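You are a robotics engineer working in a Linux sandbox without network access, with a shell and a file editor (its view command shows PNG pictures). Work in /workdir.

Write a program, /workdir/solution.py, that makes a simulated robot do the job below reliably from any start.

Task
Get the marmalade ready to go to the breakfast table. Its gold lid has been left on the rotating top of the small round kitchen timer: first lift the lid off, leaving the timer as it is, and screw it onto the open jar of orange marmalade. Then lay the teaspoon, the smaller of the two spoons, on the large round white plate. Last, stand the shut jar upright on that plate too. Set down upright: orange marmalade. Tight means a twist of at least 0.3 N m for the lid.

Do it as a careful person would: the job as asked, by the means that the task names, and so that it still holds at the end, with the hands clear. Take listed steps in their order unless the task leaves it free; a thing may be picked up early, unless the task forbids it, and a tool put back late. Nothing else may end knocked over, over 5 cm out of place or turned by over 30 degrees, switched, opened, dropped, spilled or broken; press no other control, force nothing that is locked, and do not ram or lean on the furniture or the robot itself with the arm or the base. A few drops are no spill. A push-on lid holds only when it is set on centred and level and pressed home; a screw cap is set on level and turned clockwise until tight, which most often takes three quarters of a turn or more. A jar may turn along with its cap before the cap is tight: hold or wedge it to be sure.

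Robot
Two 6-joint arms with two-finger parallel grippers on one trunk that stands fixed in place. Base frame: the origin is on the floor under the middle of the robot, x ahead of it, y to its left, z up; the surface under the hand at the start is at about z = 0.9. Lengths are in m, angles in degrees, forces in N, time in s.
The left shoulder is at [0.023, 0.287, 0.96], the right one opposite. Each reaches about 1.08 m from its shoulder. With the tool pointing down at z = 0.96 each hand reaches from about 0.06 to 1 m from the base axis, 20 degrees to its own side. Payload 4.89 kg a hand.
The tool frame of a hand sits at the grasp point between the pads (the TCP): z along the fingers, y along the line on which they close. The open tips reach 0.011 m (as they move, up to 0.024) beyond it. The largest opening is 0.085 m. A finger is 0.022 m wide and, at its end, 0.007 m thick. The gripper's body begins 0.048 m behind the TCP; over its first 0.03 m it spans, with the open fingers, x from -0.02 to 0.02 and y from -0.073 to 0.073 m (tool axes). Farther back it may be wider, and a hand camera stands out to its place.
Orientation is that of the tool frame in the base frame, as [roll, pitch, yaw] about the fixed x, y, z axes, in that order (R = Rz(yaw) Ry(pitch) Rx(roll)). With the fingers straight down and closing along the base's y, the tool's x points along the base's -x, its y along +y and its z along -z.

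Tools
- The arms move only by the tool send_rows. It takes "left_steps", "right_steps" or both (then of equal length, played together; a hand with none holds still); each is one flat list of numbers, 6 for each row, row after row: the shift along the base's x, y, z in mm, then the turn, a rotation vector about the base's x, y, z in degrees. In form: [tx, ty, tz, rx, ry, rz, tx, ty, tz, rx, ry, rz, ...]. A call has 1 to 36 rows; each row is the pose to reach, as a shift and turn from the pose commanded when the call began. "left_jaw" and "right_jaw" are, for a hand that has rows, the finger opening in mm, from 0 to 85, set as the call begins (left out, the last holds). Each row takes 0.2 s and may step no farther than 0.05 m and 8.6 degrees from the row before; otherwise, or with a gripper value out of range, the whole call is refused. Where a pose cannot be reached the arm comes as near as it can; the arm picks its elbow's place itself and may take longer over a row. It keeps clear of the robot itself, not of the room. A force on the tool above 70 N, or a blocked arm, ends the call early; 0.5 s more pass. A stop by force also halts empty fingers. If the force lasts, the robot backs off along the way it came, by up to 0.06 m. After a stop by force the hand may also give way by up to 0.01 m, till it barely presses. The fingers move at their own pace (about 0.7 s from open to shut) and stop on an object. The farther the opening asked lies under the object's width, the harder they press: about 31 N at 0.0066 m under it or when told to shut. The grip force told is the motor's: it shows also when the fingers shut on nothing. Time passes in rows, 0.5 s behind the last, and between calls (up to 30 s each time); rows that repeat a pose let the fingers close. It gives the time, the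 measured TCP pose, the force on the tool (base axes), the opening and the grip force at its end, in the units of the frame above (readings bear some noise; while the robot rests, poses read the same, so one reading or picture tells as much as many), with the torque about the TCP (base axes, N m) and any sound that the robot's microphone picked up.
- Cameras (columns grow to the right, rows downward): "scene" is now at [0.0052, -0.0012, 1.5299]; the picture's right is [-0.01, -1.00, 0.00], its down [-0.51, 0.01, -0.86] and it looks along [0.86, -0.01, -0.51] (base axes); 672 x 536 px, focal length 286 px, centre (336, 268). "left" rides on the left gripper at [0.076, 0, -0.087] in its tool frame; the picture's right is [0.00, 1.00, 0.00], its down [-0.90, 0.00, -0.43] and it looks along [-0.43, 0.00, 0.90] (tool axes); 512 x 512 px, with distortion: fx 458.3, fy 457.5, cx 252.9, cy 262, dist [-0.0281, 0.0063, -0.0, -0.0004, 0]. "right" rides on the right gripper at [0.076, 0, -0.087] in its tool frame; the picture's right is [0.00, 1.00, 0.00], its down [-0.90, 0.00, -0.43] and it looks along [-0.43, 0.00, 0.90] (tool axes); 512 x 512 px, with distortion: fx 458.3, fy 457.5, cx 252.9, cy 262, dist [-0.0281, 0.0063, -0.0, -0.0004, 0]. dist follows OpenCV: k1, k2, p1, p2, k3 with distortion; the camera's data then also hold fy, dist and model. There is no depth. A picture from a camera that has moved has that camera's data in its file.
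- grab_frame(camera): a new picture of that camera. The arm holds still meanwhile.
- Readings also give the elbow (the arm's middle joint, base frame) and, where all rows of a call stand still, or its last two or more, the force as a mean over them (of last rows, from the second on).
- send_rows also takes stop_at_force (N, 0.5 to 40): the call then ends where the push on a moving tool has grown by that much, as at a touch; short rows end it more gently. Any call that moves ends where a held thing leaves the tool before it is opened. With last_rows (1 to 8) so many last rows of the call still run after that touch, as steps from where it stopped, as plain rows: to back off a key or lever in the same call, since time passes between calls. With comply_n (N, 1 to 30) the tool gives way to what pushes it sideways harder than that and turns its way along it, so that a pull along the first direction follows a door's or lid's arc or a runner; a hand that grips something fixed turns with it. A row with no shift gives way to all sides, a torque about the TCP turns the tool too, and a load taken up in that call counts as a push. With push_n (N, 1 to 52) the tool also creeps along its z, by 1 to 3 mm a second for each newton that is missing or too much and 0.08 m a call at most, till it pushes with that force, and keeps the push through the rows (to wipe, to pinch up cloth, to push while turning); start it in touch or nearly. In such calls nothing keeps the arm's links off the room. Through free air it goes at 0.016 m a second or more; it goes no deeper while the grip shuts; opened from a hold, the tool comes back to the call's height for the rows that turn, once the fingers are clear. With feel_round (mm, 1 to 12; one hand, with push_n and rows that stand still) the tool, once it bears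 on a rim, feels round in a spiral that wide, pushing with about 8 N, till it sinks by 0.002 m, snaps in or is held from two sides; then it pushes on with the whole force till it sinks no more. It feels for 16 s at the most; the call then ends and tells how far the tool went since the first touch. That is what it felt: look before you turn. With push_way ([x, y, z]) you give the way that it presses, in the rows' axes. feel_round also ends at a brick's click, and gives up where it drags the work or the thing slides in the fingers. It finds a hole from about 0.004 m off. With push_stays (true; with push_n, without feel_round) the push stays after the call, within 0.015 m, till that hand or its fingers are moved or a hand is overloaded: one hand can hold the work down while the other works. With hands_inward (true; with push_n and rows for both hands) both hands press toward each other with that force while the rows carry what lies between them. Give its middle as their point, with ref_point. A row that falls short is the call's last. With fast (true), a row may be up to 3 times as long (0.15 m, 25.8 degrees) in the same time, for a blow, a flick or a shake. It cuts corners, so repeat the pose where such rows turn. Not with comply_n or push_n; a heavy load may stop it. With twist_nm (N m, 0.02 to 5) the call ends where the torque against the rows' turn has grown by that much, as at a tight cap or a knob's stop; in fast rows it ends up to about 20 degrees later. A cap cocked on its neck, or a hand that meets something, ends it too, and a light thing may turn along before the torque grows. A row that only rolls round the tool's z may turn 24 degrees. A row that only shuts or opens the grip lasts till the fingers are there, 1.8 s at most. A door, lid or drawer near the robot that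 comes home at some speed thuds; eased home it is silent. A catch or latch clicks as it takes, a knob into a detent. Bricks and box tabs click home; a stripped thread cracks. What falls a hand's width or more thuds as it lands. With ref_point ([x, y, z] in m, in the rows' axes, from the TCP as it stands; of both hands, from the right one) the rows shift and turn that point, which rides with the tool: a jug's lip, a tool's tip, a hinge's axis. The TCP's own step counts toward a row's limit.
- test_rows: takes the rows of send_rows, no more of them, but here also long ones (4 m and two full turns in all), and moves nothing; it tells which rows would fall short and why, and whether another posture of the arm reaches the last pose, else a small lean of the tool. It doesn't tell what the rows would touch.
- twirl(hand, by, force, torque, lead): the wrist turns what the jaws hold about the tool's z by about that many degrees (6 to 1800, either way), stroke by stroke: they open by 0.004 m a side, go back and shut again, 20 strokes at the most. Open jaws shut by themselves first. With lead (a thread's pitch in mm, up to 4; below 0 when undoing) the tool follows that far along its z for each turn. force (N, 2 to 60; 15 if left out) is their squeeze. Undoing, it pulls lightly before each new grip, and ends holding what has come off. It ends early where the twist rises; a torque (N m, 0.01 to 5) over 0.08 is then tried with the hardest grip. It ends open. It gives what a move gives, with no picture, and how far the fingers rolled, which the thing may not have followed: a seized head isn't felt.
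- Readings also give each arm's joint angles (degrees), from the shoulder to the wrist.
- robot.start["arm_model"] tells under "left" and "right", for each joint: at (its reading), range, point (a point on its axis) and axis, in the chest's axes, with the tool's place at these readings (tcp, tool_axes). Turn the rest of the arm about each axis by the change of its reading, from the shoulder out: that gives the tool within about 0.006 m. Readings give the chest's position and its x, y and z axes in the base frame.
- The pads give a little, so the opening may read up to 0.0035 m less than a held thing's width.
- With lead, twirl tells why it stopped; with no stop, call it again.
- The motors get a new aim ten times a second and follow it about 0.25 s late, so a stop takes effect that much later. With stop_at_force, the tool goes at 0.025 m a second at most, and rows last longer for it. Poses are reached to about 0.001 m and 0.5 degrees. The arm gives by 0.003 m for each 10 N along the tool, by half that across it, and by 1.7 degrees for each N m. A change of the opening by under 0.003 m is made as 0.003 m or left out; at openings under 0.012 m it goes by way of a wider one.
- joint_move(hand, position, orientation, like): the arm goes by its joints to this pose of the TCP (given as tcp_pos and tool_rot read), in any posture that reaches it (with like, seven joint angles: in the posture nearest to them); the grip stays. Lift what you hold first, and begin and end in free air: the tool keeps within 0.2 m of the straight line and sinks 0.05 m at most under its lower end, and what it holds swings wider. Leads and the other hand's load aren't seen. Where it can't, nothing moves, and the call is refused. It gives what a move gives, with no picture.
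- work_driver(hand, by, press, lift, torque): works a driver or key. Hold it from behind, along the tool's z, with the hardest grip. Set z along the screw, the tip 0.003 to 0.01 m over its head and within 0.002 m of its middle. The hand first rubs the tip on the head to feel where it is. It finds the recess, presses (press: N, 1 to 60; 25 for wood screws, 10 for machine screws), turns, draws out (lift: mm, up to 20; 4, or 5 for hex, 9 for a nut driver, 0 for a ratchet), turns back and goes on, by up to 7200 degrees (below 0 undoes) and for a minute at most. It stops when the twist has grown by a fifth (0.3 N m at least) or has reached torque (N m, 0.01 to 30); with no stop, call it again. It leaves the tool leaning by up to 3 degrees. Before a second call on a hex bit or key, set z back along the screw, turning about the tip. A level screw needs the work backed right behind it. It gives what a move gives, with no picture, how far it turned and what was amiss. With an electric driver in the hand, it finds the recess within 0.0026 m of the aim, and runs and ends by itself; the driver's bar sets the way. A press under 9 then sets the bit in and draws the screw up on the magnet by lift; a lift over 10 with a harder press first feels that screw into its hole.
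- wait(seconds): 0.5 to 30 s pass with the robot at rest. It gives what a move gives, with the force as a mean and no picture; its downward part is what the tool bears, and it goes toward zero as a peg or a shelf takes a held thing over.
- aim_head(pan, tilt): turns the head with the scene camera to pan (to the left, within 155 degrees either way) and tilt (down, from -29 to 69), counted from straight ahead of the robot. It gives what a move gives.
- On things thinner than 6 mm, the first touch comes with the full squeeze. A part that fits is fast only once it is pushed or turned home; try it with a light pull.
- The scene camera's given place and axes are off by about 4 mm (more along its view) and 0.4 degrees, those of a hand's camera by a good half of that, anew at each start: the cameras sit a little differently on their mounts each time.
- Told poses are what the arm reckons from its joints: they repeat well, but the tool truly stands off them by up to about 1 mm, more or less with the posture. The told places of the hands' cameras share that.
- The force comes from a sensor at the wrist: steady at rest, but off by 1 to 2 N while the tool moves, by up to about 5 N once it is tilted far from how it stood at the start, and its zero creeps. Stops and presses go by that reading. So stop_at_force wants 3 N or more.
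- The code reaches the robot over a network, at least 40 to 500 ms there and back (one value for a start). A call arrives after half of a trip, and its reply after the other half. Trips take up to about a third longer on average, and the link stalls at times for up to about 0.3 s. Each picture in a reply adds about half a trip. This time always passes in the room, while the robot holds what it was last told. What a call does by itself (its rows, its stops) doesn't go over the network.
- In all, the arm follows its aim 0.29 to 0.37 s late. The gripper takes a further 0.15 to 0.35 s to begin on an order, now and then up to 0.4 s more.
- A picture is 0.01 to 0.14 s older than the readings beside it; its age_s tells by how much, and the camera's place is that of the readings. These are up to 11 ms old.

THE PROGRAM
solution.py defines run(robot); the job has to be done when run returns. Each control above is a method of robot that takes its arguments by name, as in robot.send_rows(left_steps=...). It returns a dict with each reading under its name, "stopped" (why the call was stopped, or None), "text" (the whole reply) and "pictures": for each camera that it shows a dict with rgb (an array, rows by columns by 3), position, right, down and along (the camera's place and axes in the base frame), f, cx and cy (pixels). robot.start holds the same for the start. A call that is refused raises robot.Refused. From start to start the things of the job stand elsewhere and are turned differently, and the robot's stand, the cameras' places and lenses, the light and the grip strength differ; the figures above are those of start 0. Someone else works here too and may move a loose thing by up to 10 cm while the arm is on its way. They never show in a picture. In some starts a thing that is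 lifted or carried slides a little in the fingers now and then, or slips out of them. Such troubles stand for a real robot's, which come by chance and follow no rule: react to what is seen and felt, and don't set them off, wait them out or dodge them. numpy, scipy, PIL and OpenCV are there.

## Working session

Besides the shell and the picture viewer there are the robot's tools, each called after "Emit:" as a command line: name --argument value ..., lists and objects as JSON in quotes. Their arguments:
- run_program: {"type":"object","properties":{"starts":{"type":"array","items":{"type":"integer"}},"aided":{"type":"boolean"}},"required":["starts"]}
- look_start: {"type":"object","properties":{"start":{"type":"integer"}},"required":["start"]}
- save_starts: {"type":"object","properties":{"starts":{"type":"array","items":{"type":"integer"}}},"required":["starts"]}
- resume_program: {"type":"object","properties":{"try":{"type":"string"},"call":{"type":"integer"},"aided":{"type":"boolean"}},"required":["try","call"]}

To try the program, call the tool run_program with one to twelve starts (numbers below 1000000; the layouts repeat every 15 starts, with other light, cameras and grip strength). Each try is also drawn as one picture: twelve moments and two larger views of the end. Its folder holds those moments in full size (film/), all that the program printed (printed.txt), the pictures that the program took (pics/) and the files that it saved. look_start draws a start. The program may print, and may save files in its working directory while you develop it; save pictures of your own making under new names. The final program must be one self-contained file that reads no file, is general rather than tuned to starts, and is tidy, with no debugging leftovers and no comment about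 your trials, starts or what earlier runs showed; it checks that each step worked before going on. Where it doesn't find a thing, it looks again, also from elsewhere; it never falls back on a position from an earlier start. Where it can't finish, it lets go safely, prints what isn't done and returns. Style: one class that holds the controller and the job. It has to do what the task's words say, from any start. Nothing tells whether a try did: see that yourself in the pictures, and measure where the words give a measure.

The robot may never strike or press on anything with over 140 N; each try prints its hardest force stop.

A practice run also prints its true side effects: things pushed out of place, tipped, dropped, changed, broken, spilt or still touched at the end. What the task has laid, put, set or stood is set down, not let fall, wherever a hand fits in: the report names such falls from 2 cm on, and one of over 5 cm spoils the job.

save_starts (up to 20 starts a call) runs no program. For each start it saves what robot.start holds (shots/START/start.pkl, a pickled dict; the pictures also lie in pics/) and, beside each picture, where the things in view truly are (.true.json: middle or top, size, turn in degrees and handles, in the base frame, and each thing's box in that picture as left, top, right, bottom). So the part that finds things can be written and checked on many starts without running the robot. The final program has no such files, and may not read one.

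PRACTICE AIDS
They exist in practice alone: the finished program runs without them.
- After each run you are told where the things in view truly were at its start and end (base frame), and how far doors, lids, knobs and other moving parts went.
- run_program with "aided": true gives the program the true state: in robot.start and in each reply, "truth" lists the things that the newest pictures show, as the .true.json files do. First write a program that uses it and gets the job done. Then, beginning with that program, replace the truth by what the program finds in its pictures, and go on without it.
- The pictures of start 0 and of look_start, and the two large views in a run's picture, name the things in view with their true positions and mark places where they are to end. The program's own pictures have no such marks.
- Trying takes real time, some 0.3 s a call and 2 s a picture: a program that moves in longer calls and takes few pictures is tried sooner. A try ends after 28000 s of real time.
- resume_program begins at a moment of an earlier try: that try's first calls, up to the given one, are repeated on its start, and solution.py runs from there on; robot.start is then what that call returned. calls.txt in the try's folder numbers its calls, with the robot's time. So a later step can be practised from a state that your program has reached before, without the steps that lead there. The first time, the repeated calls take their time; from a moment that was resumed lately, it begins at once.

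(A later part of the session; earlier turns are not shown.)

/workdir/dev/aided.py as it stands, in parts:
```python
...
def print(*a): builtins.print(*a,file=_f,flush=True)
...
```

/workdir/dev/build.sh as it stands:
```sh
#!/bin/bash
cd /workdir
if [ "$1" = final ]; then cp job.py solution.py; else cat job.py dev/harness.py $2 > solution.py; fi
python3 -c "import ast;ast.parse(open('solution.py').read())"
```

View /workdir/runs/043_start184/film.png

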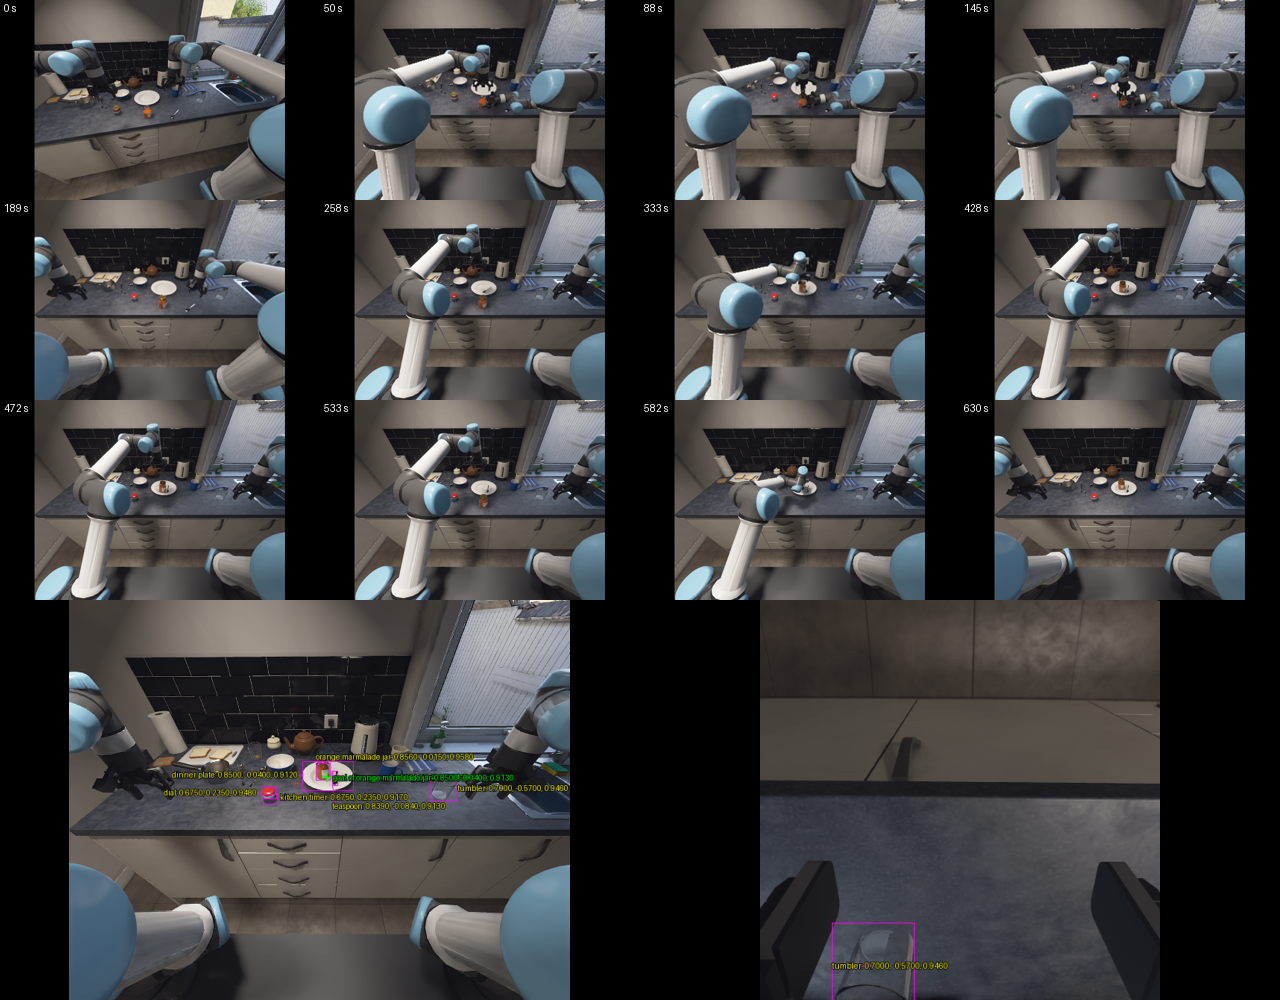

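```bash
cd /workdir && python3 - <<'E'
import ast,re,collections
src=open('job.py').read(); t=ast.parse(src)
words=collections.Counter(re.findall(r'[A-Za-z_]\w*',src))
names=set()
for n in ast.walk(t):
    if isinstance(n,(ast.FunctionDef,ast.ClassDef)): names.add(n.name)
    if isinstance(n,ast.Name) and isinstance(n.ctx,ast.Store): names.add(n.id)
    if isinstance(n,ast.Attribute) and isinstance(n.ctx,ast.Store): names.add(n.attr)
    if isinstance(n,ast.alias): names.add(n.asname or n.name)
print('once:',[n for n in names if words[n]<2])
for f in ast.walk(t):
    if isinstance(f,ast.FunctionDef):
        st={n.id for n in ast.walk(f) if isinstance(n,ast.Name) and isinstance(n.ctx,ast.Store)}|{a.arg for a in f.args.args}
        ld={n.id for n in ast.walk(f) if isinstance(n,ast.Name) and isinstance(n.ctx,ast.Load)}
        if st-ld-{'_','self'}: print(f.name,st-ld)
print(re.findall(r'truth|open\(|pickle|start \d|debug|trial',src))
E
sed -n '/    # The teaspoon/,/    def set_on_plate/p' job.py
```

```text
once: ['__init__']
[]
    # The teaspoon

    def lay_spoon(self):
        self.persist(self.spoon_step, "right", "the teaspoon could not be laid down")

    def spoon_step(self):
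        """Check whether the teaspoon lies well on the plate; if not, take it there."""
        self.find_plate("right")
        self.find_spoon("right")
        if self.spoon_on_plate() and self.jar_room(self.jar_spot()) > 0.005:
            return True
        if self.pick_spoon():
            self.carry_spoon()
        return False

    def spoon_on_plate(self):
        return all(apart(end, self.plate) < PLATE_RADIUS - 0.02 for end in spoon_ends(self.spoon))

    def way_out(self):
        """The shift that takes the teaspoon clear of the plate's rim, if it lies beside or under it."""
        gap = nearest_on(*spoon_ends(self.spoon), self.plate) - self.plate
        outside = apart(self.spoon, self.plate) > PLATE_RADIUS - 0.004
        return outside * max(PLATE_RADIUS + 0.031 - np.linalg.norm(gap), 0) * unit(bearing(gap))

    def rim_in_way(self, point):
        """Whether a finger would come down on the plate's rim instead of beside the teaspoon."""
        return self.way_out().any() and clearance(FINGERS, point, self.spoon[2], self.plate) < PLATE_RADIUS

    def spoon_grip(self):
        """A point on the handle and a yaw, or None; another each time that something was in the way."""
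        points = [self.spoon[:2] + along * unit(self.spoon[2]) for along in (-0.008, 0.01, -0.028)]
        points = [point for point in points if not self.rim_in_way(point)] or points
        yaws = [yaw for yaw in sorted(wrap(self.spoon[2] + np.array([0, 180])), key=abs) if yaw > -140]
        grips = [(point, yaw) for point, yaw in product(points, yaws)
                 if all(clearance(HAND, place, yaw, self.last_seen["jar"]) > JAR_RADIUS + 0.004
                        for place in (point, point + self.way_out()))]
        return grips[self.blocked_grips % len(grips)] if grips else None

    def pick_spoon(self):
        """Measure the teaspoon from close above, then pinch its handle just clear of the counter."""
        if self.spoon_grip() is None:
            self.move_jar_aside(self.spoon[:2] + self.way_out())
            return False
        _, yaw = self.spoon_grip()
        hover = steepest_pose("right", at(self.spoon[:2], SPOON_LEVEL), yaw, [0, 0, CLEAR - SPOON_LEVEL])
        if self.creep("right", *hover, force=6):
            self.blocked_grips += 1
            return False
        self.spoon = spot_spoon(self.snap("right"), self.spoon[:2], 0.02, self.plate, FAIR_MATCH)
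        if self.spoon is None or self.spoon_grip() is None:
            return False
        point, yaw = self.spoon_grip()
        lack = np.linalg.norm(self.way_out())
        if self.rim_in_way(point) and lack < self.plate_play:
            self.plate_play -= lack
            self.nudge_plate(-self.way_out(), yaw)
            return False
        self.move("right", *steepest_pose("right", at(point, CLEAR), yaw), jaw=20 if lack else 30)
        if not self.creep("right", at(point, COUNTER + 0.036), force=4):
            self.lower("right", COUNTER + 0.014, 4)
            self.move("right", self.aim["right"][0] + 0.0015 * UP)
        headings = self.spoon[2] + np.arange(-8, 9, 2)
        if match_spoon(self.snap("right"), self.spoon[:2], 0.012, 0.0012, headings, self.plate)[0][0] < 0.2:
            self.blocked_grips += self.pose("right")[0][2] > COUNTER + 0.036
            return False
        if not self.grip("right", "teaspoon", 0.003, 0.013):
            self.blocked_grips += 1
            return False
        return True

    def nudge_plate(self, shift, yaw):
        """Push the plate a little, with shut fingers against the edge of its rim and above the teaspoon."""
        way, level = unit(bearing(shift)), COUNTER + 0.039
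        start = self.plate - (PLATE_RADIUS + 0.017) * way
        self.move("right", *steepest_pose("right", at(start, CLEAR), yaw), jaw=0)
        if not self.creep("right", at(start, level), force=4):
            self.creep("right", at(start + 0.009 * way + shift, level), force=15)
            self.move("right", self.aim["right"][0] - at(0.006 * way, 0))

    def carry_spoon(self):
        """Carry the teaspoon low, end first over the rim, and lay it along the side of the plate's well."""
        def aligned(heading, yaw):
            return min(wrap(heading + np.array([0, 180])), key=lambda y: abs(y - yaw) + 360 * (abs(y) > 145))

        def pose_at(yaw):
            return lambda xy: steepest_pose("right", at(xy, COUNTER + 0.066), yaw)

        start, rotation = self.aim["right"]
        off_middle = (start[:2] - self.spoon[:2]) @ unit(yaw_of(rotation))
        if self.way_out().any():
            start = start + at(self.way_out(), 0.002)
            self.creep("right", start)
        if self.move("right", at(start[:2], COUNTER + 0.066), step=0.015):
            return
        side = bearing(ARM_BASE["right"] - self.plate) + 20
        spot = self.plate + 0.046 * unit(side)
        detour, brink = way_to(start[:2], spot, self.last_seen["jar"], 0.12, 0.14)
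        crossing = aligned(bearing(brink - self.plate), yaw_of(rotation))
        last = aligned(side + 90, crossing)
        if self.carry("right", detour) and self.carry("right", [brink, spot], pose_at(crossing)):
            self.set_on_plate("right", spot + off_middle * unit(last) - self.plate, pose_at(last), 3)

    def carry(self, hand, way, pose_over=None):
        """Carry the load level through waypoints; tells whether it got there."""
        for point in way:
            pose = pose_over(point) if pose_over else [at(point, self.aim[hand][0][2])]
            if not self.holds(hand) or self.creep(hand, *pose, force=6):
                return False
        return self.holds(hand)

    def set_on_plate(self, hand, offset, pose_over, force):
```

```bash
cd /workdir && dev/build.sh final && cmp job.py solution.py
```

```text
(no output)
```

Emit:
run_program --starts '[1000,1001,1002,1003,1004,1005,1006,1007,1008,1009,1010,1011]' --aided false

```text
start 1000: the program ran to its end; ended at 381 s after 163 calls; force stops 0; side effects: none; picture: runs/044_start1000/film.png
truly, at the start (base frame, m): orange marmalade jar middle [0.499, 0.128, 0.951], turned 5.0 degrees; teaspoon middle [0.45, -0.196, 0.907], turned -68.0 degrees; dinner plate middle [0.75, 0.06, 0.912], turned -90.0 degrees; kitchen timer middle [0.44, 0.299, 0.917], turned -82.0 degrees; lid middle [0.44, 0.299, 0.964], turned -82.0 degrees; dial middle [0.44, 0.299, 0.948], turned to 0.0 degrees (shut 0.0, open 355.0); mug middle [0.74, -0.27, 0.947], turned -125.0 degrees
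truly, at the end (base frame, m): orange marmalade jar middle [0.767, 0.083, 0.958], turned 5.0 degrees; teaspoon middle [0.726, 0.027, 0.913], turned -37.0 degrees; dinner plate middle [0.75, 0.06, 0.912], turned -90.0 degrees; kitchen timer middle [0.44, 0.299, 0.917], turned -82.0 degrees; dial middle [0.44, 0.299, 0.948], turned to 0.1 degrees (shut 0.0, open 355.0); tumbler middle [0.6, -0.47, 0.946], turned -90.0 degrees; dish brush middle [0.73, -0.5, 0.92], turned -82.0 degrees; spoon middle [0.755, 0.435, 0.909], turned -16.0 degrees; milk pan middle [0.76, 0.72, 0.949], turned 90.0 degrees; mug middle [0.74, -0.27, 0.947], turned -125.0 degrees
truly, parts that move: dial turns from 0 (shut) to 355 (open) degrees: 0 at the start, 0 to 0.1 on the way, 0.1 at the end; cutlery drawer slides from 0 (shut) to 400 (open) mm: 0 at the start, 0 to 0 on the way, 0 at the end; utensil drawer slides from 0 (shut) to 400 (open) mm: 0 at the start, 0 to 0 on the way, 0 at the end; kettle lid turns from 0 (shut) to 82 (open) degrees: -0 at the start, -0 to -0 on the way, -0 at the end; kettle switch turns from 0 (shut) to 14 (open) degrees: 0 at the start, 0 to 0 on the way, 0 at the end; food cupboard door turns from 0 (shut) to 100 (open) degrees: 0 at the start, 0 to 0 on the way, 0 at the end
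Done: the jar is shut tight and stands on the plate beside the teaspoon.

start 1001: the program ran to its end; ended at 406 s after 163 calls; force stops 0; side effects: none; picture: runs/044_start1001/film.png
truly, at the start (base frame, m): orange marmalade jar middle [0.577, 0.009, 0.951], turned -8.0 degrees; teaspoon middle [0.556, -0.243, 0.907], turned 75.0 degrees; dinner plate middle [0.8, 0.01, 0.912], turned -90.0 degrees; kitchen timer middle [0.493, 0.21, 0.917], turned -141.0 degrees; lid middle [0.493, 0.21, 0.964], turned -141.0 degrees; dial middle [0.493, 0.21, 0.948], turned to 0.0 degrees (shut 0.0, open 355.0); cereal bowl middle [0.865, 0.265, 0.934], turned -90.0 degrees
truly, at the end (base frame, m): orange marmalade jar middle [0.817, 0.034, 0.958], turned -8.0 degrees; teaspoon middle [0.774, -0.023, 0.913], turned -40.0 degrees; dinner plate middle [0.8, 0.01, 0.912], turned -90.0 degrees; kitchen timer middle [0.493, 0.21, 0.917], turned -141.0 degrees; tumbler middle [0.65, -0.52, 0.946], turned -90.0 degrees; dial middle [0.493, 0.21, 0.948], turned to 0.0 degrees (shut 0.0, open 355.0); dish brush middle [0.78, -0.55, 0.92], turned -82.0 degrees
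truly, parts that move: dial turns from 0 (shut) to 355 (open) degrees: 0 at the start, 0 to 0 on the way, 0 at the end; cutlery drawer slides from 0 (shut) to 400 (open) mm: 0 at the start, 0 to 0 on the way, 0 at the end; kettle switch turns from 0 (shut) to 14 (open) degrees: 0 at the start, 0 to 0 on the way, 0 at the end; utensil drawer slides from 0 (shut) to 400 (open) mm: 0 at the start, 0 to 0 on the way, 0 at the end; kettle lid turns from 0 (shut) to 82 (open) degrees: -0 at the start, -0 to -0 on the way, -0 at the end; food cupboard door turns from 0 (shut) to 100 (open) degrees: 0 at the start, 0 to 0 on the way, 0 at the end
Done: the jar is shut tight and stands on the plate beside the teaspoon.

start 1002: the program ran to its end; ended at 382 s after 164 calls; force stops 0; side effects: none; picture: runs/044_start1002/film.png
truly, at the start (base frame, m): orange marmalade jar middle [0.576, 0.048, 0.951], turned -15.0 degrees; teaspoon middle [0.796, -0.164, 0.907], turned 8.0 degrees; dinner plate middle [0.852, 0.021, 0.912], turned 91.0 degrees; kitchen timer middle [0.619, 0.174, 0.917], turned 120.0 degrees; lid middle [0.619, 0.174, 0.964], turned 120.0 degrees; dial middle [0.619, 0.174, 0.948], turned to 0.0 degrees (shut 0.0, open 355.0); mug middle [0.84, -0.32, 0.947], turned -125.0 degrees
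truly, at the end (base frame, m): orange marmalade jar middle [0.872, 0.042, 0.958], turned -15.0 degrees; teaspoon middle [0.824, -0.011, 0.913], turned 142.0 degrees; dinner plate middle [0.852, 0.021, 0.912], turned 91.0 degrees; kitchen timer middle [0.619, 0.174, 0.917], turned 120.0 degrees; tumbler middle [0.7, -0.52, 0.946], turned -90.0 degrees; dial middle [0.619, 0.174, 0.948], turned to 0.0 degrees (shut 0.0, open 355.0)
truly, parts that move: dial turns from 0 (shut) to 355 (open) degrees: 0 at the start, 0 to 0 on the way, 0 at the end; cutlery drawer slides from 0 (shut) to 400 (open) mm: 0 at the start, 0 to 0 on the way, 0 at the end; utensil drawer slides from 0 (shut) to 400 (open) mm: 0 at the start, 0 to 0 on the way, 0 at the end; kettle lid turns from 0 (shut) to 82 (open) degrees: -0 at the start, -0 to -0 on the way, -0 at the end; kettle switch turns from 0 (shut) to 14 (open) degrees: 0 at the start, 0 to 0 on the way, 0 at the end
Done: the jar is shut tight and stands on the plate beside the teaspoon.

start 1003: the program ran to its end; ended at 361 s after 162 calls; force stops 0; side effects: none; picture: runs/044_start1003/film.png
truly, at the start (base frame, m): orange marmalade jar middle [0.51, 0.019, 0.951], turned 31.0 degrees; teaspoon middle [0.598, -0.178, 0.907], turned -168.0 degrees; dinner plate middle [0.8, 0.01, 0.912], turned -90.0 degrees; kitchen timer middle [0.65, 0.244, 0.917], turned -118.0 degrees; lid middle [0.65, 0.244, 0.964], turned -118.0 degrees; dial middle [0.65, 0.244, 0.948], turned to 0.0 degrees (shut 0.0, open 355.0); mug middle [0.79, -0.32, 0.947], turned -125.0 degrees; tumbler middle [0.65, -0.52, 0.946], turned -90.0 degrees; cereal bowl middle [0.865, 0.265, 0.934], turned -90.0 degrees
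truly, at the end (base frame, m): orange marmalade jar middle [0.817, 0.033, 0.958], turned 30.0 degrees; teaspoon middle [0.777, -0.026, 0.914], turned 147.0 degrees; dinner plate middle [0.8, 0.01, 0.912], turned -90.0 degrees; kitchen timer middle [0.65, 0.244, 0.917], turned -118.0 degrees; tumbler middle [0.65, -0.52, 0.946], turned -90.0 degrees; dial middle [0.65, 0.244, 0.948], turned to 0.0 degrees (shut 0.0, open 355.0); dish brush middle [0.78, -0.55, 0.92], turned -82.0 degrees
truly, parts that move: dial turns from 0 (shut) to 355 (open) degrees: 0 at the start, 0 to 0 on the way, 0 at the end; cutlery drawer slides from 0 (shut) to 400 (open) mm: 0 at the start, 0 to 0 on the way, 0 at the end; utensil drawer slides from 0 (shut) to 400 (open) mm: 0 at the start, 0 to 0 on the way, 0 at the end; kettle lid turns from 0 (shut) to 82 (open) degrees: -0 at the start, -0 to -0 on the way, -0 at the end; kettle switch turns from 0 (shut) to 14 (open) degrees: 0 at the start, 0 to 0 on the way, 0 at the end
Done: the jar is shut tight and stands on the plate beside the teaspoon.

start 1004: the program ran to its end; ended at 501 s after 206 calls; force stops 0; side effects: none; picture: runs/044_start1004/film.png
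truly, at the start (base frame, m): orange marmalade jar middle [0.573, 0.029, 0.951], turned 114.0 degrees; teaspoon middle [0.612, -0.234, 0.907], turned -72.0 degrees; dinner plate middle [0.876, 0.026, 0.912], turned 180.0 degrees; kitchen timer middle [0.792, 0.261, 0.917], turned -170.0 degrees; lid middle [0.792, 0.261, 0.964], turned -170.0 degrees; dial middle [0.792, 0.261, 0.948], turned to 0.0 degrees (shut 0.0, open 355.0); mug middle [0.84, -0.32, 0.947], turned -125.0 degrees; tumbler middle [0.7, -0.52, 0.946], turned -90.0 degrees; cutlery drawer middle [0.709, 0.2, 0.754], slid to 0.0 (shut 0.0, open 0.4)
truly, at the end (base frame, m): orange marmalade jar middle [0.895, 0.043, 0.958], turned 106.0 degrees; teaspoon middle [0.847, -0.007, 0.915], turned -39.0 degrees; dinner plate middle [0.876, 0.026, 0.912], turned 180.0 degrees; kitchen timer middle [0.792, 0.261, 0.917], turned -170.0 degrees; tumbler middle [0.7, -0.52, 0.946], turned -90.0 degrees
truly, parts that move: dial turns from 0 (shut) to 355 (open) degrees: 0 at the start, 0 to 0 on the way, 0 at the end; cutlery drawer slides from 0 (shut) to 400 (open) mm: 0 at the start, 0 to 0 on the way, 0 at the end; utensil drawer slides from 0 (shut) to 400 (open) mm: 0 at the start, 0 to 0 on the way, 0 at the end; kettle lid turns from 0 (shut) to 82 (open) degrees: -0 at the start, -0 to -0 on the way, -0 at the end; kettle switch turns from 0 (shut) to 14 (open) degrees: 0 at the start, 0 to 0 on the way, 0 at the end; food cupboard door turns from 0 (shut) to 100 (open) degrees: 0 at the start, 0 to 0 on the way, 0 at the end
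Done: the jar is shut tight and stands on the plate beside the teaspoon.

start 1005: the program ran to its end; ended at 381 s after 164 calls; force stops 0; side effects: none; picture: runs/044_start1005/film.png
truly, at the start (base frame, m): orange marmalade jar middle [0.6, -0.013, 0.951], turned 6.0 degrees; teaspoon middle [0.561, -0.205, 0.907], turned -109.0 degrees; dinner plate middle [0.85, -0.04, 0.912], turned -90.0 degrees; kitchen timer middle [0.619, 0.137, 0.917], turned -70.0 degrees; lid middle [0.619, 0.137, 0.964], turned -70.0 degrees; dial middle [0.619, 0.137, 0.948], turned to 0.0 degrees (shut 0.0, open 355.0)
truly, at the end (base frame, m): orange marmalade jar middle [0.873, -0.02, 0.958], turned 11.0 degrees; teaspoon middle [0.825, -0.07, 0.913], turned 139.0 degrees; dinner plate middle [0.85, -0.04, 0.912], turned -90.0 degrees; kitchen timer middle [0.619, 0.137, 0.917], turned -70.0 degrees; tumbler middle [0.7, -0.57, 0.946], turned -90.0 degrees; dial middle [0.619, 0.137, 0.948], turned to -0.0 degrees (shut 0.0, open 355.0)
truly, parts that move: dial turns from 0 (shut) to 355 (open) degrees: 0 at the start, 0 to 0 on the way, -0 at the end; cutlery drawer slides from 0 (shut) to 400 (open) mm: 0 at the start, 0 to 0 on the way, 0 at the end; utensil drawer slides from 0 (shut) to 400 (open) mm: 0 at the start, 0 to 0 on the way, 0 at the end; kettle lid turns from 0 (shut) to 82 (open) degrees: -0 at the start, -0 to -0 on the way, -0 at the end; kettle switch turns from 0 (shut) to 14 (open) degrees: 0 at the start, 0 to 0 on the way, 0 at the end; food cupboard door turns from 0 (shut) to 100 (open) degrees: 0 at the start, 0 to 0 on the way, 0 at the end
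Done: the jar is shut tight and stands on the plate beside the teaspoon.

start 1006: the program ran to its end; ended at 398 s after 178 calls; force stops 0; side effects: teaspoon was let fall 3 cm into its place; picture: runs/044_start1006/film.png
truly, at the start (base frame, m): orange marmalade jar middle [0.596, 0.056, 0.951], turned -51.0 degrees; teaspoon middle [0.609, -0.226, 0.907], turned -115.0 degrees; dinner plate middle [0.807, 0.04, 0.912], turned 90.0 degrees; kitchen timer middle [0.659, 0.302, 0.917], turned -100.0 degrees; lid middle [0.659, 0.302, 0.964], turned -100.0 degrees; dial middle [0.659, 0.302, 0.948], turned to 0.0 degrees (shut 0.0, open 355.0); mug middle [0.79, -0.27, 0.947], turned -125.0 degrees; tumbler middle [0.65, -0.47, 0.946], turned -90.0 degrees
truly, at the end (base frame, m): orange marmalade jar middle [0.832, 0.051, 0.958], turned -52.0 degrees; teaspoon middle [0.774, 0.008, 0.913], turned -48.0 degrees; dinner plate middle [0.807, 0.04, 0.912], turned 90.0 degrees; kitchen timer middle [0.659, 0.302, 0.917], turned -100.0 degrees; tumbler middle [0.65, -0.47, 0.946], turned -90.0 degrees; dial middle [0.659, 0.302, 0.948], turned to 0.0 degrees (shut 0.0, open 355.0); dish brush middle [0.78, -0.5, 0.92], turned -82.0 degrees
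truly, parts that move: dial turns from 0 (shut) to 355 (open) degrees: 0 at the start, 0 to 0 on the way, 0 at the end; cutlery drawer slides from 0 (shut) to 400 (open) mm: 0 at the start, 0 to 0 on the way, 0 at the end; kettle switch turns from 0 (shut) to 14 (open) degrees: 0 at the start, 0 to 0 on the way, 0 at the end; utensil drawer slides from 0 (shut) to 400 (open) mm: 0 at the start, 0 to 0 on the way, 0 at the end; kettle lid turns from 0 (shut) to 82 (open) degrees: -0 at the start, -0 to -0 on the way, -0 at the end; food cupboard door turns from 0 (shut) to 100 (open) degrees: 0 at the start, 0 to 0 on the way, 0 at the end
Done: the jar is shut tight and stands on the plate beside the teaspoon.

start 1007: the program ran to its end; ended at 425 s after 182 calls; force stops 0; side effects: none; picture: runs/044_start1007/film.png
truly, at the start (base frame, m): orange marmalade jar middle [0.576, -0.028, 0.951], turned -76.0 degrees; teaspoon middle [0.632, -0.275, 0.907], turned -179.0 degrees; dinner plate middle [0.85, 0.01, 0.912], turned -90.0 degrees; kitchen timer middle [0.709, 0.227, 0.917], turned 62.0 degrees; lid middle [0.709, 0.227, 0.964], turned 62.0 degrees; dial middle [0.709, 0.227, 0.948], turned to 0.0 degrees (shut 0.0, open 355.0)
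truly, at the end (base frame, m): orange marmalade jar middle [0.872, 0.034, 0.958], turned -75.0 degrees; teaspoon middle [0.828, -0.02, 0.913], turned 140.0 degrees; dinner plate middle [0.85, 0.01, 0.912], turned -90.0 degrees; kitchen timer middle [0.709, 0.227, 0.917], turned 62.0 degrees; tumbler middle [0.7, -0.52, 0.946], turned -90.0 degrees; dial middle [0.709, 0.227, 0.948], turned to 0.0 degrees (shut 0.0, open 355.0)
truly, parts that move: dial turns from 0 (shut) to 355 (open) degrees: 0 at the start, 0 to 0 on the way, 0 at the end; cutlery drawer slides from 0 (shut) to 400 (open) mm: 0 at the start, 0 to 0 on the way, 0 at the end; utensil drawer slides from 0 (shut) to 400 (open) mm: 0 at the start, 0 to 0 on the way, 0 at the end; kettle lid turns from 0 (shut) to 82 (open) degrees: -0 at the start, -0 to -0 on the way, -0 at the end; kettle switch turns from 0 (shut) to 14 (open) degrees: 0 at the start, 0 to 0 on the way, 0 at the end; food cupboard door turns from 0 (shut) to 100 (open) degrees: 0 at the start, 0 to 0 on the way, 0 at the end
Done: the jar is shut tight and stands on the plate beside the teaspoon.

start 1008: the program ran to its end; ended at 334 s after 162 calls; force stops 0; side effects: none; picture: runs/044_start1008/film.png
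truly, at the start (base frame, m): orange marmalade jar middle [0.555, -0.029, 0.951], turned 153.0 degrees; teaspoon middle [0.597, -0.22, 0.907], turned 46.0 degrees; dinner plate middle [0.8, 0.01, 0.912], turned -90.0 degrees; kitchen timer middle [0.54, 0.231, 0.917], turned -23.0 degrees; lid middle [0.54, 0.231, 0.964], turned -23.0 degrees; dial middle [0.54, 0.231, 0.948], turned to 0.0 degrees (shut 0.0, open 355.0); mug middle [0.79, -0.32, 0.947], turned -125.0 degrees; tumbler middle [0.65, -0.52, 0.946], turned -90.0 degrees; cereal bowl middle [0.865, 0.265, 0.934], turned -90.0 degrees; cutlery drawer middle [0.659, 0.2, 0.754], slid to 0.0 (shut 0.0, open 0.4); spoon middle [0.805, 0.385, 0.909], turned -16.0 degrees
truly, at the end (base frame, m): orange marmalade jar middle [0.817, 0.033, 0.958], turned 153.0 degrees; teaspoon middle [0.773, -0.022, 0.913], turned -41.0 degrees; dinner plate middle [0.8, 0.01, 0.912], turned -90.0 degrees; kitchen timer middle [0.54, 0.231, 0.917], turned -23.0 degrees; tumbler middle [0.65, -0.52, 0.946], turned -90.0 degrees; dial middle [0.54, 0.231, 0.948], turned to -0.0 degrees (shut 0.0, open 355.0); dish brush middle [0.78, -0.55, 0.92], turned -82.0 degrees
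truly, parts that move: dial turns from 0 (shut) to 355 (open) degrees: 0 at the start, 0 to 0 on the way, -0 at the end; cutlery drawer slides from 0 (shut) to 400 (open) mm: 0 at the start, 0 to 0 on the way, 0 at the end; kettle switch turns from 0 (shut) to 14 (open) degrees: 0 at the start, 0 to 0 on the way, 0 at the end; utensil drawer slides from 0 (shut) to 400 (open) mm: 0 at the start, 0 to 0 on the way, 0 at the end; kettle lid turns from 0 (shut) to 82 (open) degrees: -0 at the start, -0 to -0 on the way, -0 at the end; food cupboard door turns from 0 (shut) to 100 (open) degrees: 0 at the start, 0 to 0 on the way, 0 at the end
Done: the jar is shut tight and stands on the plate beside the teaspoon.

start 1009: the program ran to its end; ended at 385 s after 165 calls; force stops 0; side effects: none; picture: runs/044_start1009/film.png
truly, at the start (base frame, m): orange marmalade jar middle [0.594, -0.023, 0.951], turned 14.0 degrees; teaspoon middle [0.57, -0.265, 0.907], turned 134.0 degrees; dinner plate middle [0.85, -0.04, 0.912], turned -90.0 degrees; kitchen timer middle [0.675, 0.235, 0.917], turned 143.0 degrees; lid middle [0.675, 0.235, 0.964], turned 143.0 degrees; dial middle [0.675, 0.235, 0.948], turned to 0.0 degrees (shut 0.0, open 355.0); mug middle [0.84, -0.37, 0.947], turned -125.0 degrees
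truly, at the end (base frame, m): orange marmalade jar middle [0.869, -0.016, 0.958], turned 15.0 degrees; teaspoon middle [0.825, -0.071, 0.913], turned 140.0 degrees; dinner plate middle [0.85, -0.04, 0.912], turned -90.0 degrees; kitchen timer middle [0.675, 0.235, 0.917], turned 143.0 degrees; tumbler middle [0.7, -0.57, 0.946], turned -90.0 degrees; dial middle [0.675, 0.235, 0.948], turned to 0.0 degrees (shut 0.0, open 355.0)
truly, parts that move: dial turns from 0 (shut) to 355 (open) degrees: 0 at the start, 0 to 0 on the way, 0 at the end; cutlery drawer slides from 0 (shut) to 400 (open) mm: 0 at the start, 0 to 0 on the way, 0 at the end; utensil drawer slides from 0 (shut) to 400 (open) mm: 0 at the start, 0 to 0 on the way, 0 at the end; kettle lid turns from 0 (shut) to 82 (open) degrees: -0 at the start, -0 to -0 on the way, -0 at the end; kettle switch turns from 0 (shut) to 14 (open) degrees: 0 at the start, 0 to 0 on the way, 0 at the end; food cupboard door turns from 0 (shut) to 100 (open) degrees: 0 at the start, 0 to 0 on the way, 0 at the end
Done: the jar is shut tight and stands on the plate beside the teaspoon.

start 1010: the program ran to its end; ended at 535 s after 226 calls; force stops 0; side effects: none; picture: runs/044_start1010/film.png
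truly, at the start (base frame, m): orange marmalade jar middle [0.484, -0.084, 0.951], turned -122.0 degrees; teaspoon middle [0.566, -0.103, 0.907], turned -90.0 degrees; dinner plate middle [0.75, -0.04, 0.912], turned -90.0 degrees; kitchen timer middle [0.493, 0.117, 0.917], turned -146.0 degrees; lid middle [0.493, 0.117, 0.964], turned -146.0 degrees; dial middle [0.493, 0.117, 0.948], turned to 0.0 degrees (shut 0.0, open 355.0); mug middle [0.74, -0.37, 0.947], turned -125.0 degrees; cereal bowl middle [0.815, 0.215, 0.934], turned -90.0 degrees; tumbler middle [0.6, -0.57, 0.946], turned -90.0 degrees; spoon middle [0.755, 0.335, 0.909], turned -16.0 degrees; cutlery drawer middle [0.609, 0.15, 0.754], slid to 0.0 (shut 0.0, open 0.4)
truly, at the end (base frame, m): orange marmalade jar middle [0.789, -0.016, 0.958], turned -122.0 degrees; teaspoon middle [0.741, -0.067, 0.914], turned -44.0 degrees; dinner plate middle [0.772, -0.036, 0.912], turned -89.0 degrees; kitchen timer middle [0.492, 0.117, 0.917], turned -146.0 degrees; tumbler middle [0.6, -0.57, 0.946], turned -90.0 degrees; mug middle [0.74, -0.37, 0.947], turned -125.0 degrees; milk pan middle [0.76, 0.62, 0.949], turned 90.0 degrees; dish brush middle [0.73, -0.6, 0.92], turned -82.0 degrees; dial middle [0.492, 0.117, 0.948], turned to 0.0 degrees (shut 0.0, open 355.0)
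truly, parts that move: dial turns from 0 (shut) to 355 (open) degrees: 0 at the start, 0 to 0 on the way, 0 at the end; cutlery drawer slides from 0 (shut) to 400 (open) mm: 0 at the start, 0 to 0 on the way, 0 at the end; utensil drawer slides from 0 (shut) to 400 (open) mm: 0 at the start, 0 to 0 on the way, 0 at the end; kettle lid turns from 0 (shut) to 82 (open) degrees: -0 at the start, -0 to -0 on the way, -0 at the end; kettle switch turns from 0 (shut) to 14 (open) degrees: 0 at the start, 0 to 0 on the way, 0 at the end
Done: the jar is shut tight and stands on the plate beside the teaspoon.

start 1011: the program ran to its end; ended at 373 s after 163 calls; force stops 0; side effects: none; picture: runs/044_start1011/film.png
truly, at the start (base frame, m): orange marmalade jar middle [0.572, 0.012, 0.951], turned -131.0 degrees; teaspoon middle [0.646, -0.27, 0.907], turned 118.0 degrees; dinner plate middle [0.85, 0.01, 0.912], turned -90.0 degrees; kitchen timer middle [0.719, 0.273, 0.917], turned -65.0 degrees; mug middle [0.84, -0.32, 0.947], turned -125.0 degrees; lid middle [0.719, 0.273, 0.964], turned -65.0 degrees; dial middle [0.719, 0.273, 0.948], turned to 0.0 degrees (shut 0.0, open 355.0); tumbler middle [0.7, -0.52, 0.946], turned -90.0 degrees; dish brush middle [0.83, -0.55, 0.92], turned -82.0 degrees; kettle switch middle [1.003, -0.276, 0.938], turned to 0.0 degrees (shut 0.0, open 14.0)
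truly, at the end (base frame, m): orange marmalade jar middle [0.872, 0.027, 0.958], turned -130.0 degrees; teaspoon middle [0.824, -0.024, 0.913], turned 144.0 degrees; dinner plate middle [0.85, 0.01, 0.912], turned -90.0 degrees; kitchen timer middle [0.719, 0.273, 0.917], turned -64.0 degrees; tumbler middle [0.7, -0.52, 0.946], turned -90.0 degrees; dial middle [0.719, 0.273, 0.948], turned to -0.0 degrees (shut 0.0, open 355.0)
truly, parts that move: dial turns from 0 (shut) to 355 (open) degrees: 0 at the start, 0 to 0 on the way, -0 at the end; kettle switch turns from 0 (shut) to 14 (open) degrees: 0 at the start, 0 to 0 on the way, 0 at the end; cutlery drawer slides from 0 (shut) to 400 (open) mm: 0 at the start, 0 to 0 on the way, 0 at the end; utensil drawer slides from 0 (shut) to 400 (open) mm: 0 at the start, 0 to 0 on the way, 0 at the end; kettle lid turns from 0 (shut) to 82 (open) degrees: -0 at the start, -0 to -0 on the way, -0 at the end; food cupboard door turns from 0 (shut) to 100 (open) degrees: 0 at the start, 0 to 0 on the way, 0 at the end
Done: the jar is shut tight and stands on the plate beside the teaspoon.
```

```bash
cd /workdir && ls runs/044_start1006 | head; sed -n '84,126p' runs/044_start1006/calls.txt | cut -c1-150; grep -il "left the tool\|thud" runs/044_*/*.txt
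```

```text
calls.txt
film
film.png
pics
printed.txt
solution.py
84 174.6 s send_rows
85 174.8 s grab_frame
86 175.0 s grab_frame
87 180.4 s send_rows
88 180.5 s grab_frame
89 189.4 s send_rows
90 189.6 s grab_frame
91 197.6 s send_rows
92 197.8 s grab_frame
93 200.4 s send_rows
94 206.6 s send_rows
95 209.1 s send_rows
96 210.5 s send_rows
97 210.7 s grab_frame
98 213.2 s send_rows
99 215.0 s send_rows
100 218.6 s send_rows
101 218.8 s grab_frame
102 224.1 s send_rows
103 224.2 s grab_frame
104 224.5 s grab_frame
105 228.1 s send_rows
106 228.2 s grab_frame
107 231.6 s send_rows
108 231.8 s grab_frame
109 240.3 s send_rows
110 240.5 s grab_frame
111 243.6 s send_rows
112 249.8 s send_rows
113 252.3 s send_rows
114 253.8 s send_rows
115 253.9 s grab_frame
116 255.9 s send_rows
117 257.7 s send_rows
118 265.7 s send_rows
119 266.9 s send_rows
120 273.9 s send_rows
121 277.2 s send_rows
122 278.9 s send_rows
123 281.1 s send_rows
124 282.4 s send_rows
125 287.9 s send_rows
126 288.0 s grab_frame
```

```bash
cd /workdir && dev/build.sh dev
```

```text
(no output)
```

Emit:
run_program --starts '[1004,1006,1007,1010]' --aided true

```text
start 1004: the program ran to its end; ended at 470 s after 192 calls; force stops 0; side effects: none; picture: runs/045_start1004/film.png
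truly, at the start (base frame, m): orange marmalade jar middle [0.573, 0.029, 0.951], turned 114.0 degrees; teaspoon middle [0.612, -0.234, 0.907], turned -72.0 degrees; dinner plate middle [0.876, 0.026, 0.912], turned 180.0 degrees; kitchen timer middle [0.792, 0.261, 0.917], turned -170.0 degrees; lid middle [0.792, 0.261, 0.964], turned -170.0 degrees; dial middle [0.792, 0.261, 0.948], turned to 0.0 degrees (shut 0.0, open 355.0); mug middle [0.84, -0.32, 0.947], turned -125.0 degrees; tumbler middle [0.7, -0.52, 0.946], turned -90.0 degrees; cutlery drawer middle [0.709, 0.2, 0.754], slid to 0.0 (shut 0.0, open 0.4)
truly, at the end (base frame, m): orange marmalade jar middle [0.898, 0.043, 0.958], turned 114.0 degrees; teaspoon middle [0.847, -0.006, 0.915], turned -38.0 degrees; dinner plate middle [0.876, 0.026, 0.912], turned 180.0 degrees; kitchen timer middle [0.792, 0.261, 0.917], turned -170.0 degrees; tumbler middle [0.7, -0.52, 0.946], turned -90.0 degrees
truly, parts that move: dial turns from 0 (shut) to 355 (open) degrees: 0 at the start, 0 to 0 on the way, 0 at the end; cutlery drawer slides from 0 (shut) to 400 (open) mm: 0 at the start, 0 to 0 on the way, 0 at the end; utensil drawer slides from 0 (shut) to 400 (open) mm: 0 at the start, 0 to 0 on the way, 0 at the end; kettle lid turns from 0 (shut) to 82 (open) degrees: -0 at the start, -0 to -0 on the way, -0 at the end; kettle switch turns from 0 (shut) to 14 (open) degrees: 0 at the start, 0 to 0 on the way, 0 at the end; food cupboard door turns from 0 (shut) to 100 (open) degrees: 0 at the start, 0 to 0 on the way, 0 at the end
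Done: the jar is shut tight and stands on the plate beside the teaspoon.

start 1006: the program ran to its end; ended at 615 s after 283 calls; force stops 0; side effects: none; picture: runs/045_start1006/film.png
truly, at the start (base frame, m): orange marmalade jar middle [0.596, 0.056, 0.951], turned -51.0 degrees; teaspoon middle [0.609, -0.226, 0.907], turned -115.0 degrees; dinner plate middle [0.807, 0.04, 0.912], turned 90.0 degrees; kitchen timer middle [0.659, 0.302, 0.917], turned -100.0 degrees; lid middle [0.659, 0.302, 0.964], turned -100.0 degrees; dial middle [0.659, 0.302, 0.948], turned to 0.0 degrees (shut 0.0, open 355.0); mug middle [0.79, -0.27, 0.947], turned -125.0 degrees; tumbler middle [0.65, -0.47, 0.946], turned -90.0 degrees
truly, at the end (base frame, m): orange marmalade jar middle [0.826, 0.057, 0.958], turned -51.0 degrees; teaspoon middle [0.779, 0.004, 0.913], turned -42.0 degrees; dinner plate middle [0.807, 0.04, 0.912], turned 90.0 degrees; kitchen timer middle [0.659, 0.302, 0.917], turned -100.0 degrees; tumbler middle [0.65, -0.47, 0.946], turned -90.0 degrees; dial middle [0.659, 0.302, 0.948], turned to 0.0 degrees (shut 0.0, open 355.0); dish brush middle [0.78, -0.5, 0.92], turned -82.0 degrees
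truly, parts that move: dial turns from 0 (shut) to 355 (open) degrees: 0 at the start, 0 to 0 on the way, 0 at the end; cutlery drawer slides from 0 (shut) to 400 (open) mm: 0 at the start, 0 to 0 on the way, 0 at the end; kettle switch turns from 0 (shut) to 14 (open) degrees: 0 at the start, 0 to 0 on the way, 0 at the end; utensil drawer slides from 0 (shut) to 400 (open) mm: 0 at the start, 0 to 0 on the way, 0 at the end; kettle lid turns from 0 (shut) to 82 (open) degrees: -0 at the start, -0 to -0 on the way, -0 at the end; food cupboard door turns from 0 (shut) to 100 (open) degrees: 0 at the start, 0 to 0 on the way, 0 at the end
Done: the jar is shut tight and stands on the plate beside the teaspoon.

start 1007: the program ran to its end; ended at 384 s after 163 calls; force stops 0; side effects: none; picture: runs/045_start1007/film.png
truly, at the start (base frame, m): orange marmalade jar middle [0.576, -0.028, 0.951], turned -76.0 degrees; teaspoon middle [0.632, -0.275, 0.907], turned -179.0 degrees; dinner plate middle [0.85, 0.01, 0.912], turned -90.0 degrees; kitchen timer middle [0.709, 0.227, 0.917], turned 62.0 degrees; lid middle [0.709, 0.227, 0.964], turned 62.0 degrees; dial middle [0.709, 0.227, 0.948], turned to 0.0 degrees (shut 0.0, open 355.0)
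truly, at the end (base frame, m): orange marmalade jar middle [0.872, 0.032, 0.958], turned -75.0 degrees; teaspoon middle [0.82, -0.022, 0.913], turned -45.0 degrees; dinner plate middle [0.85, 0.01, 0.912], turned -90.0 degrees; kitchen timer middle [0.709, 0.227, 0.917], turned 62.0 degrees; tumbler middle [0.7, -0.52, 0.946], turned -90.0 degrees; dial middle [0.709, 0.227, 0.948], turned to 0.0 degrees (shut 0.0, open 355.0)
truly, parts that move: dial turns from 0 (shut) to 355 (open) degrees: 0 at the start, 0 to 0 on the way, 0 at the end; cutlery drawer slides from 0 (shut) to 400 (open) mm: 0 at the start, 0 to 0 on the way, 0 at the end; utensil drawer slides from 0 (shut) to 400 (open) mm: 0 at the start, 0 to 0 on the way, 0 at the end; kettle lid turns from 0 (shut) to 82 (open) degrees: -0 at the start, -0 to -0 on the way, -0 at the end; kettle switch turns from 0 (shut) to 14 (open) degrees: 0 at the start, 0 to 0 on the way, 0 at the end; food cupboard door turns from 0 (shut) to 100 (open) degrees: 0 at the start, 0 to 0 on the way, 0 at the end
Done: the jar is shut tight and stands on the plate beside the teaspoon.

start 1010: the program ran to its end; ended at 636 s after 248 calls; force stops 0; side effects: none; picture: runs/045_start1010/film.png
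truly, at the start (base frame, m): orange marmalade jar middle [0.484, -0.084, 0.951], turned -122.0 degrees; teaspoon middle [0.566, -0.103, 0.907], turned -90.0 degrees; dinner plate middle [0.75, -0.04, 0.912], turned -90.0 degrees; kitchen timer middle [0.493, 0.117, 0.917], turned -146.0 degrees; lid middle [0.493, 0.117, 0.964], turned -146.0 degrees; dial middle [0.493, 0.117, 0.948], turned to 0.0 degrees (shut 0.0, open 355.0); mug middle [0.74, -0.37, 0.947], turned -125.0 degrees; cereal bowl middle [0.815, 0.215, 0.934], turned -90.0 degrees; tumbler middle [0.6, -0.57, 0.946], turned -90.0 degrees; spoon middle [0.755, 0.335, 0.909], turned -16.0 degrees; cutlery drawer middle [0.609, 0.15, 0.754], slid to 0.0 (shut 0.0, open 0.4)
truly, at the end (base frame, m): orange marmalade jar middle [0.765, -0.017, 0.958], turned -122.0 degrees; teaspoon middle [0.728, -0.076, 0.915], turned 142.0 degrees; dinner plate middle [0.75, -0.04, 0.912], turned -90.0 degrees; kitchen timer middle [0.492, 0.117, 0.917], turned -146.0 degrees; tumbler middle [0.6, -0.57, 0.946], turned -90.0 degrees; mug middle [0.74, -0.37, 0.947], turned -125.0 degrees; milk pan middle [0.76, 0.62, 0.949], turned 90.0 degrees; dish brush middle [0.73, -0.6, 0.92], turned -82.0 degrees; dial middle [0.492, 0.117, 0.948], turned to 0.2 degrees (shut 0.0, open 355.0)
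truly, parts that move: dial turns from 0 (shut) to 355 (open) degrees: 0 at the start, 0 to 0.2 on the way, 0.2 at the end; cutlery drawer slides from 0 (shut) to 400 (open) mm: 0 at the start, 0 to 0 on the way, 0 at the end; utensil drawer slides from 0 (shut) to 400 (open) mm: 0 at the start, 0 to 0 on the way, 0 at the end; kettle lid turns from 0 (shut) to 82 (open) degrees: -0 at the start, -0 to -0 on the way, -0 at the end; kettle switch turns from 0 (shut) to 14 (open) degrees: 0 at the start, 0 to 0 on the way, 0 at the end
Done: the jar is shut tight and stands on the plate beside the teaspoon.
```

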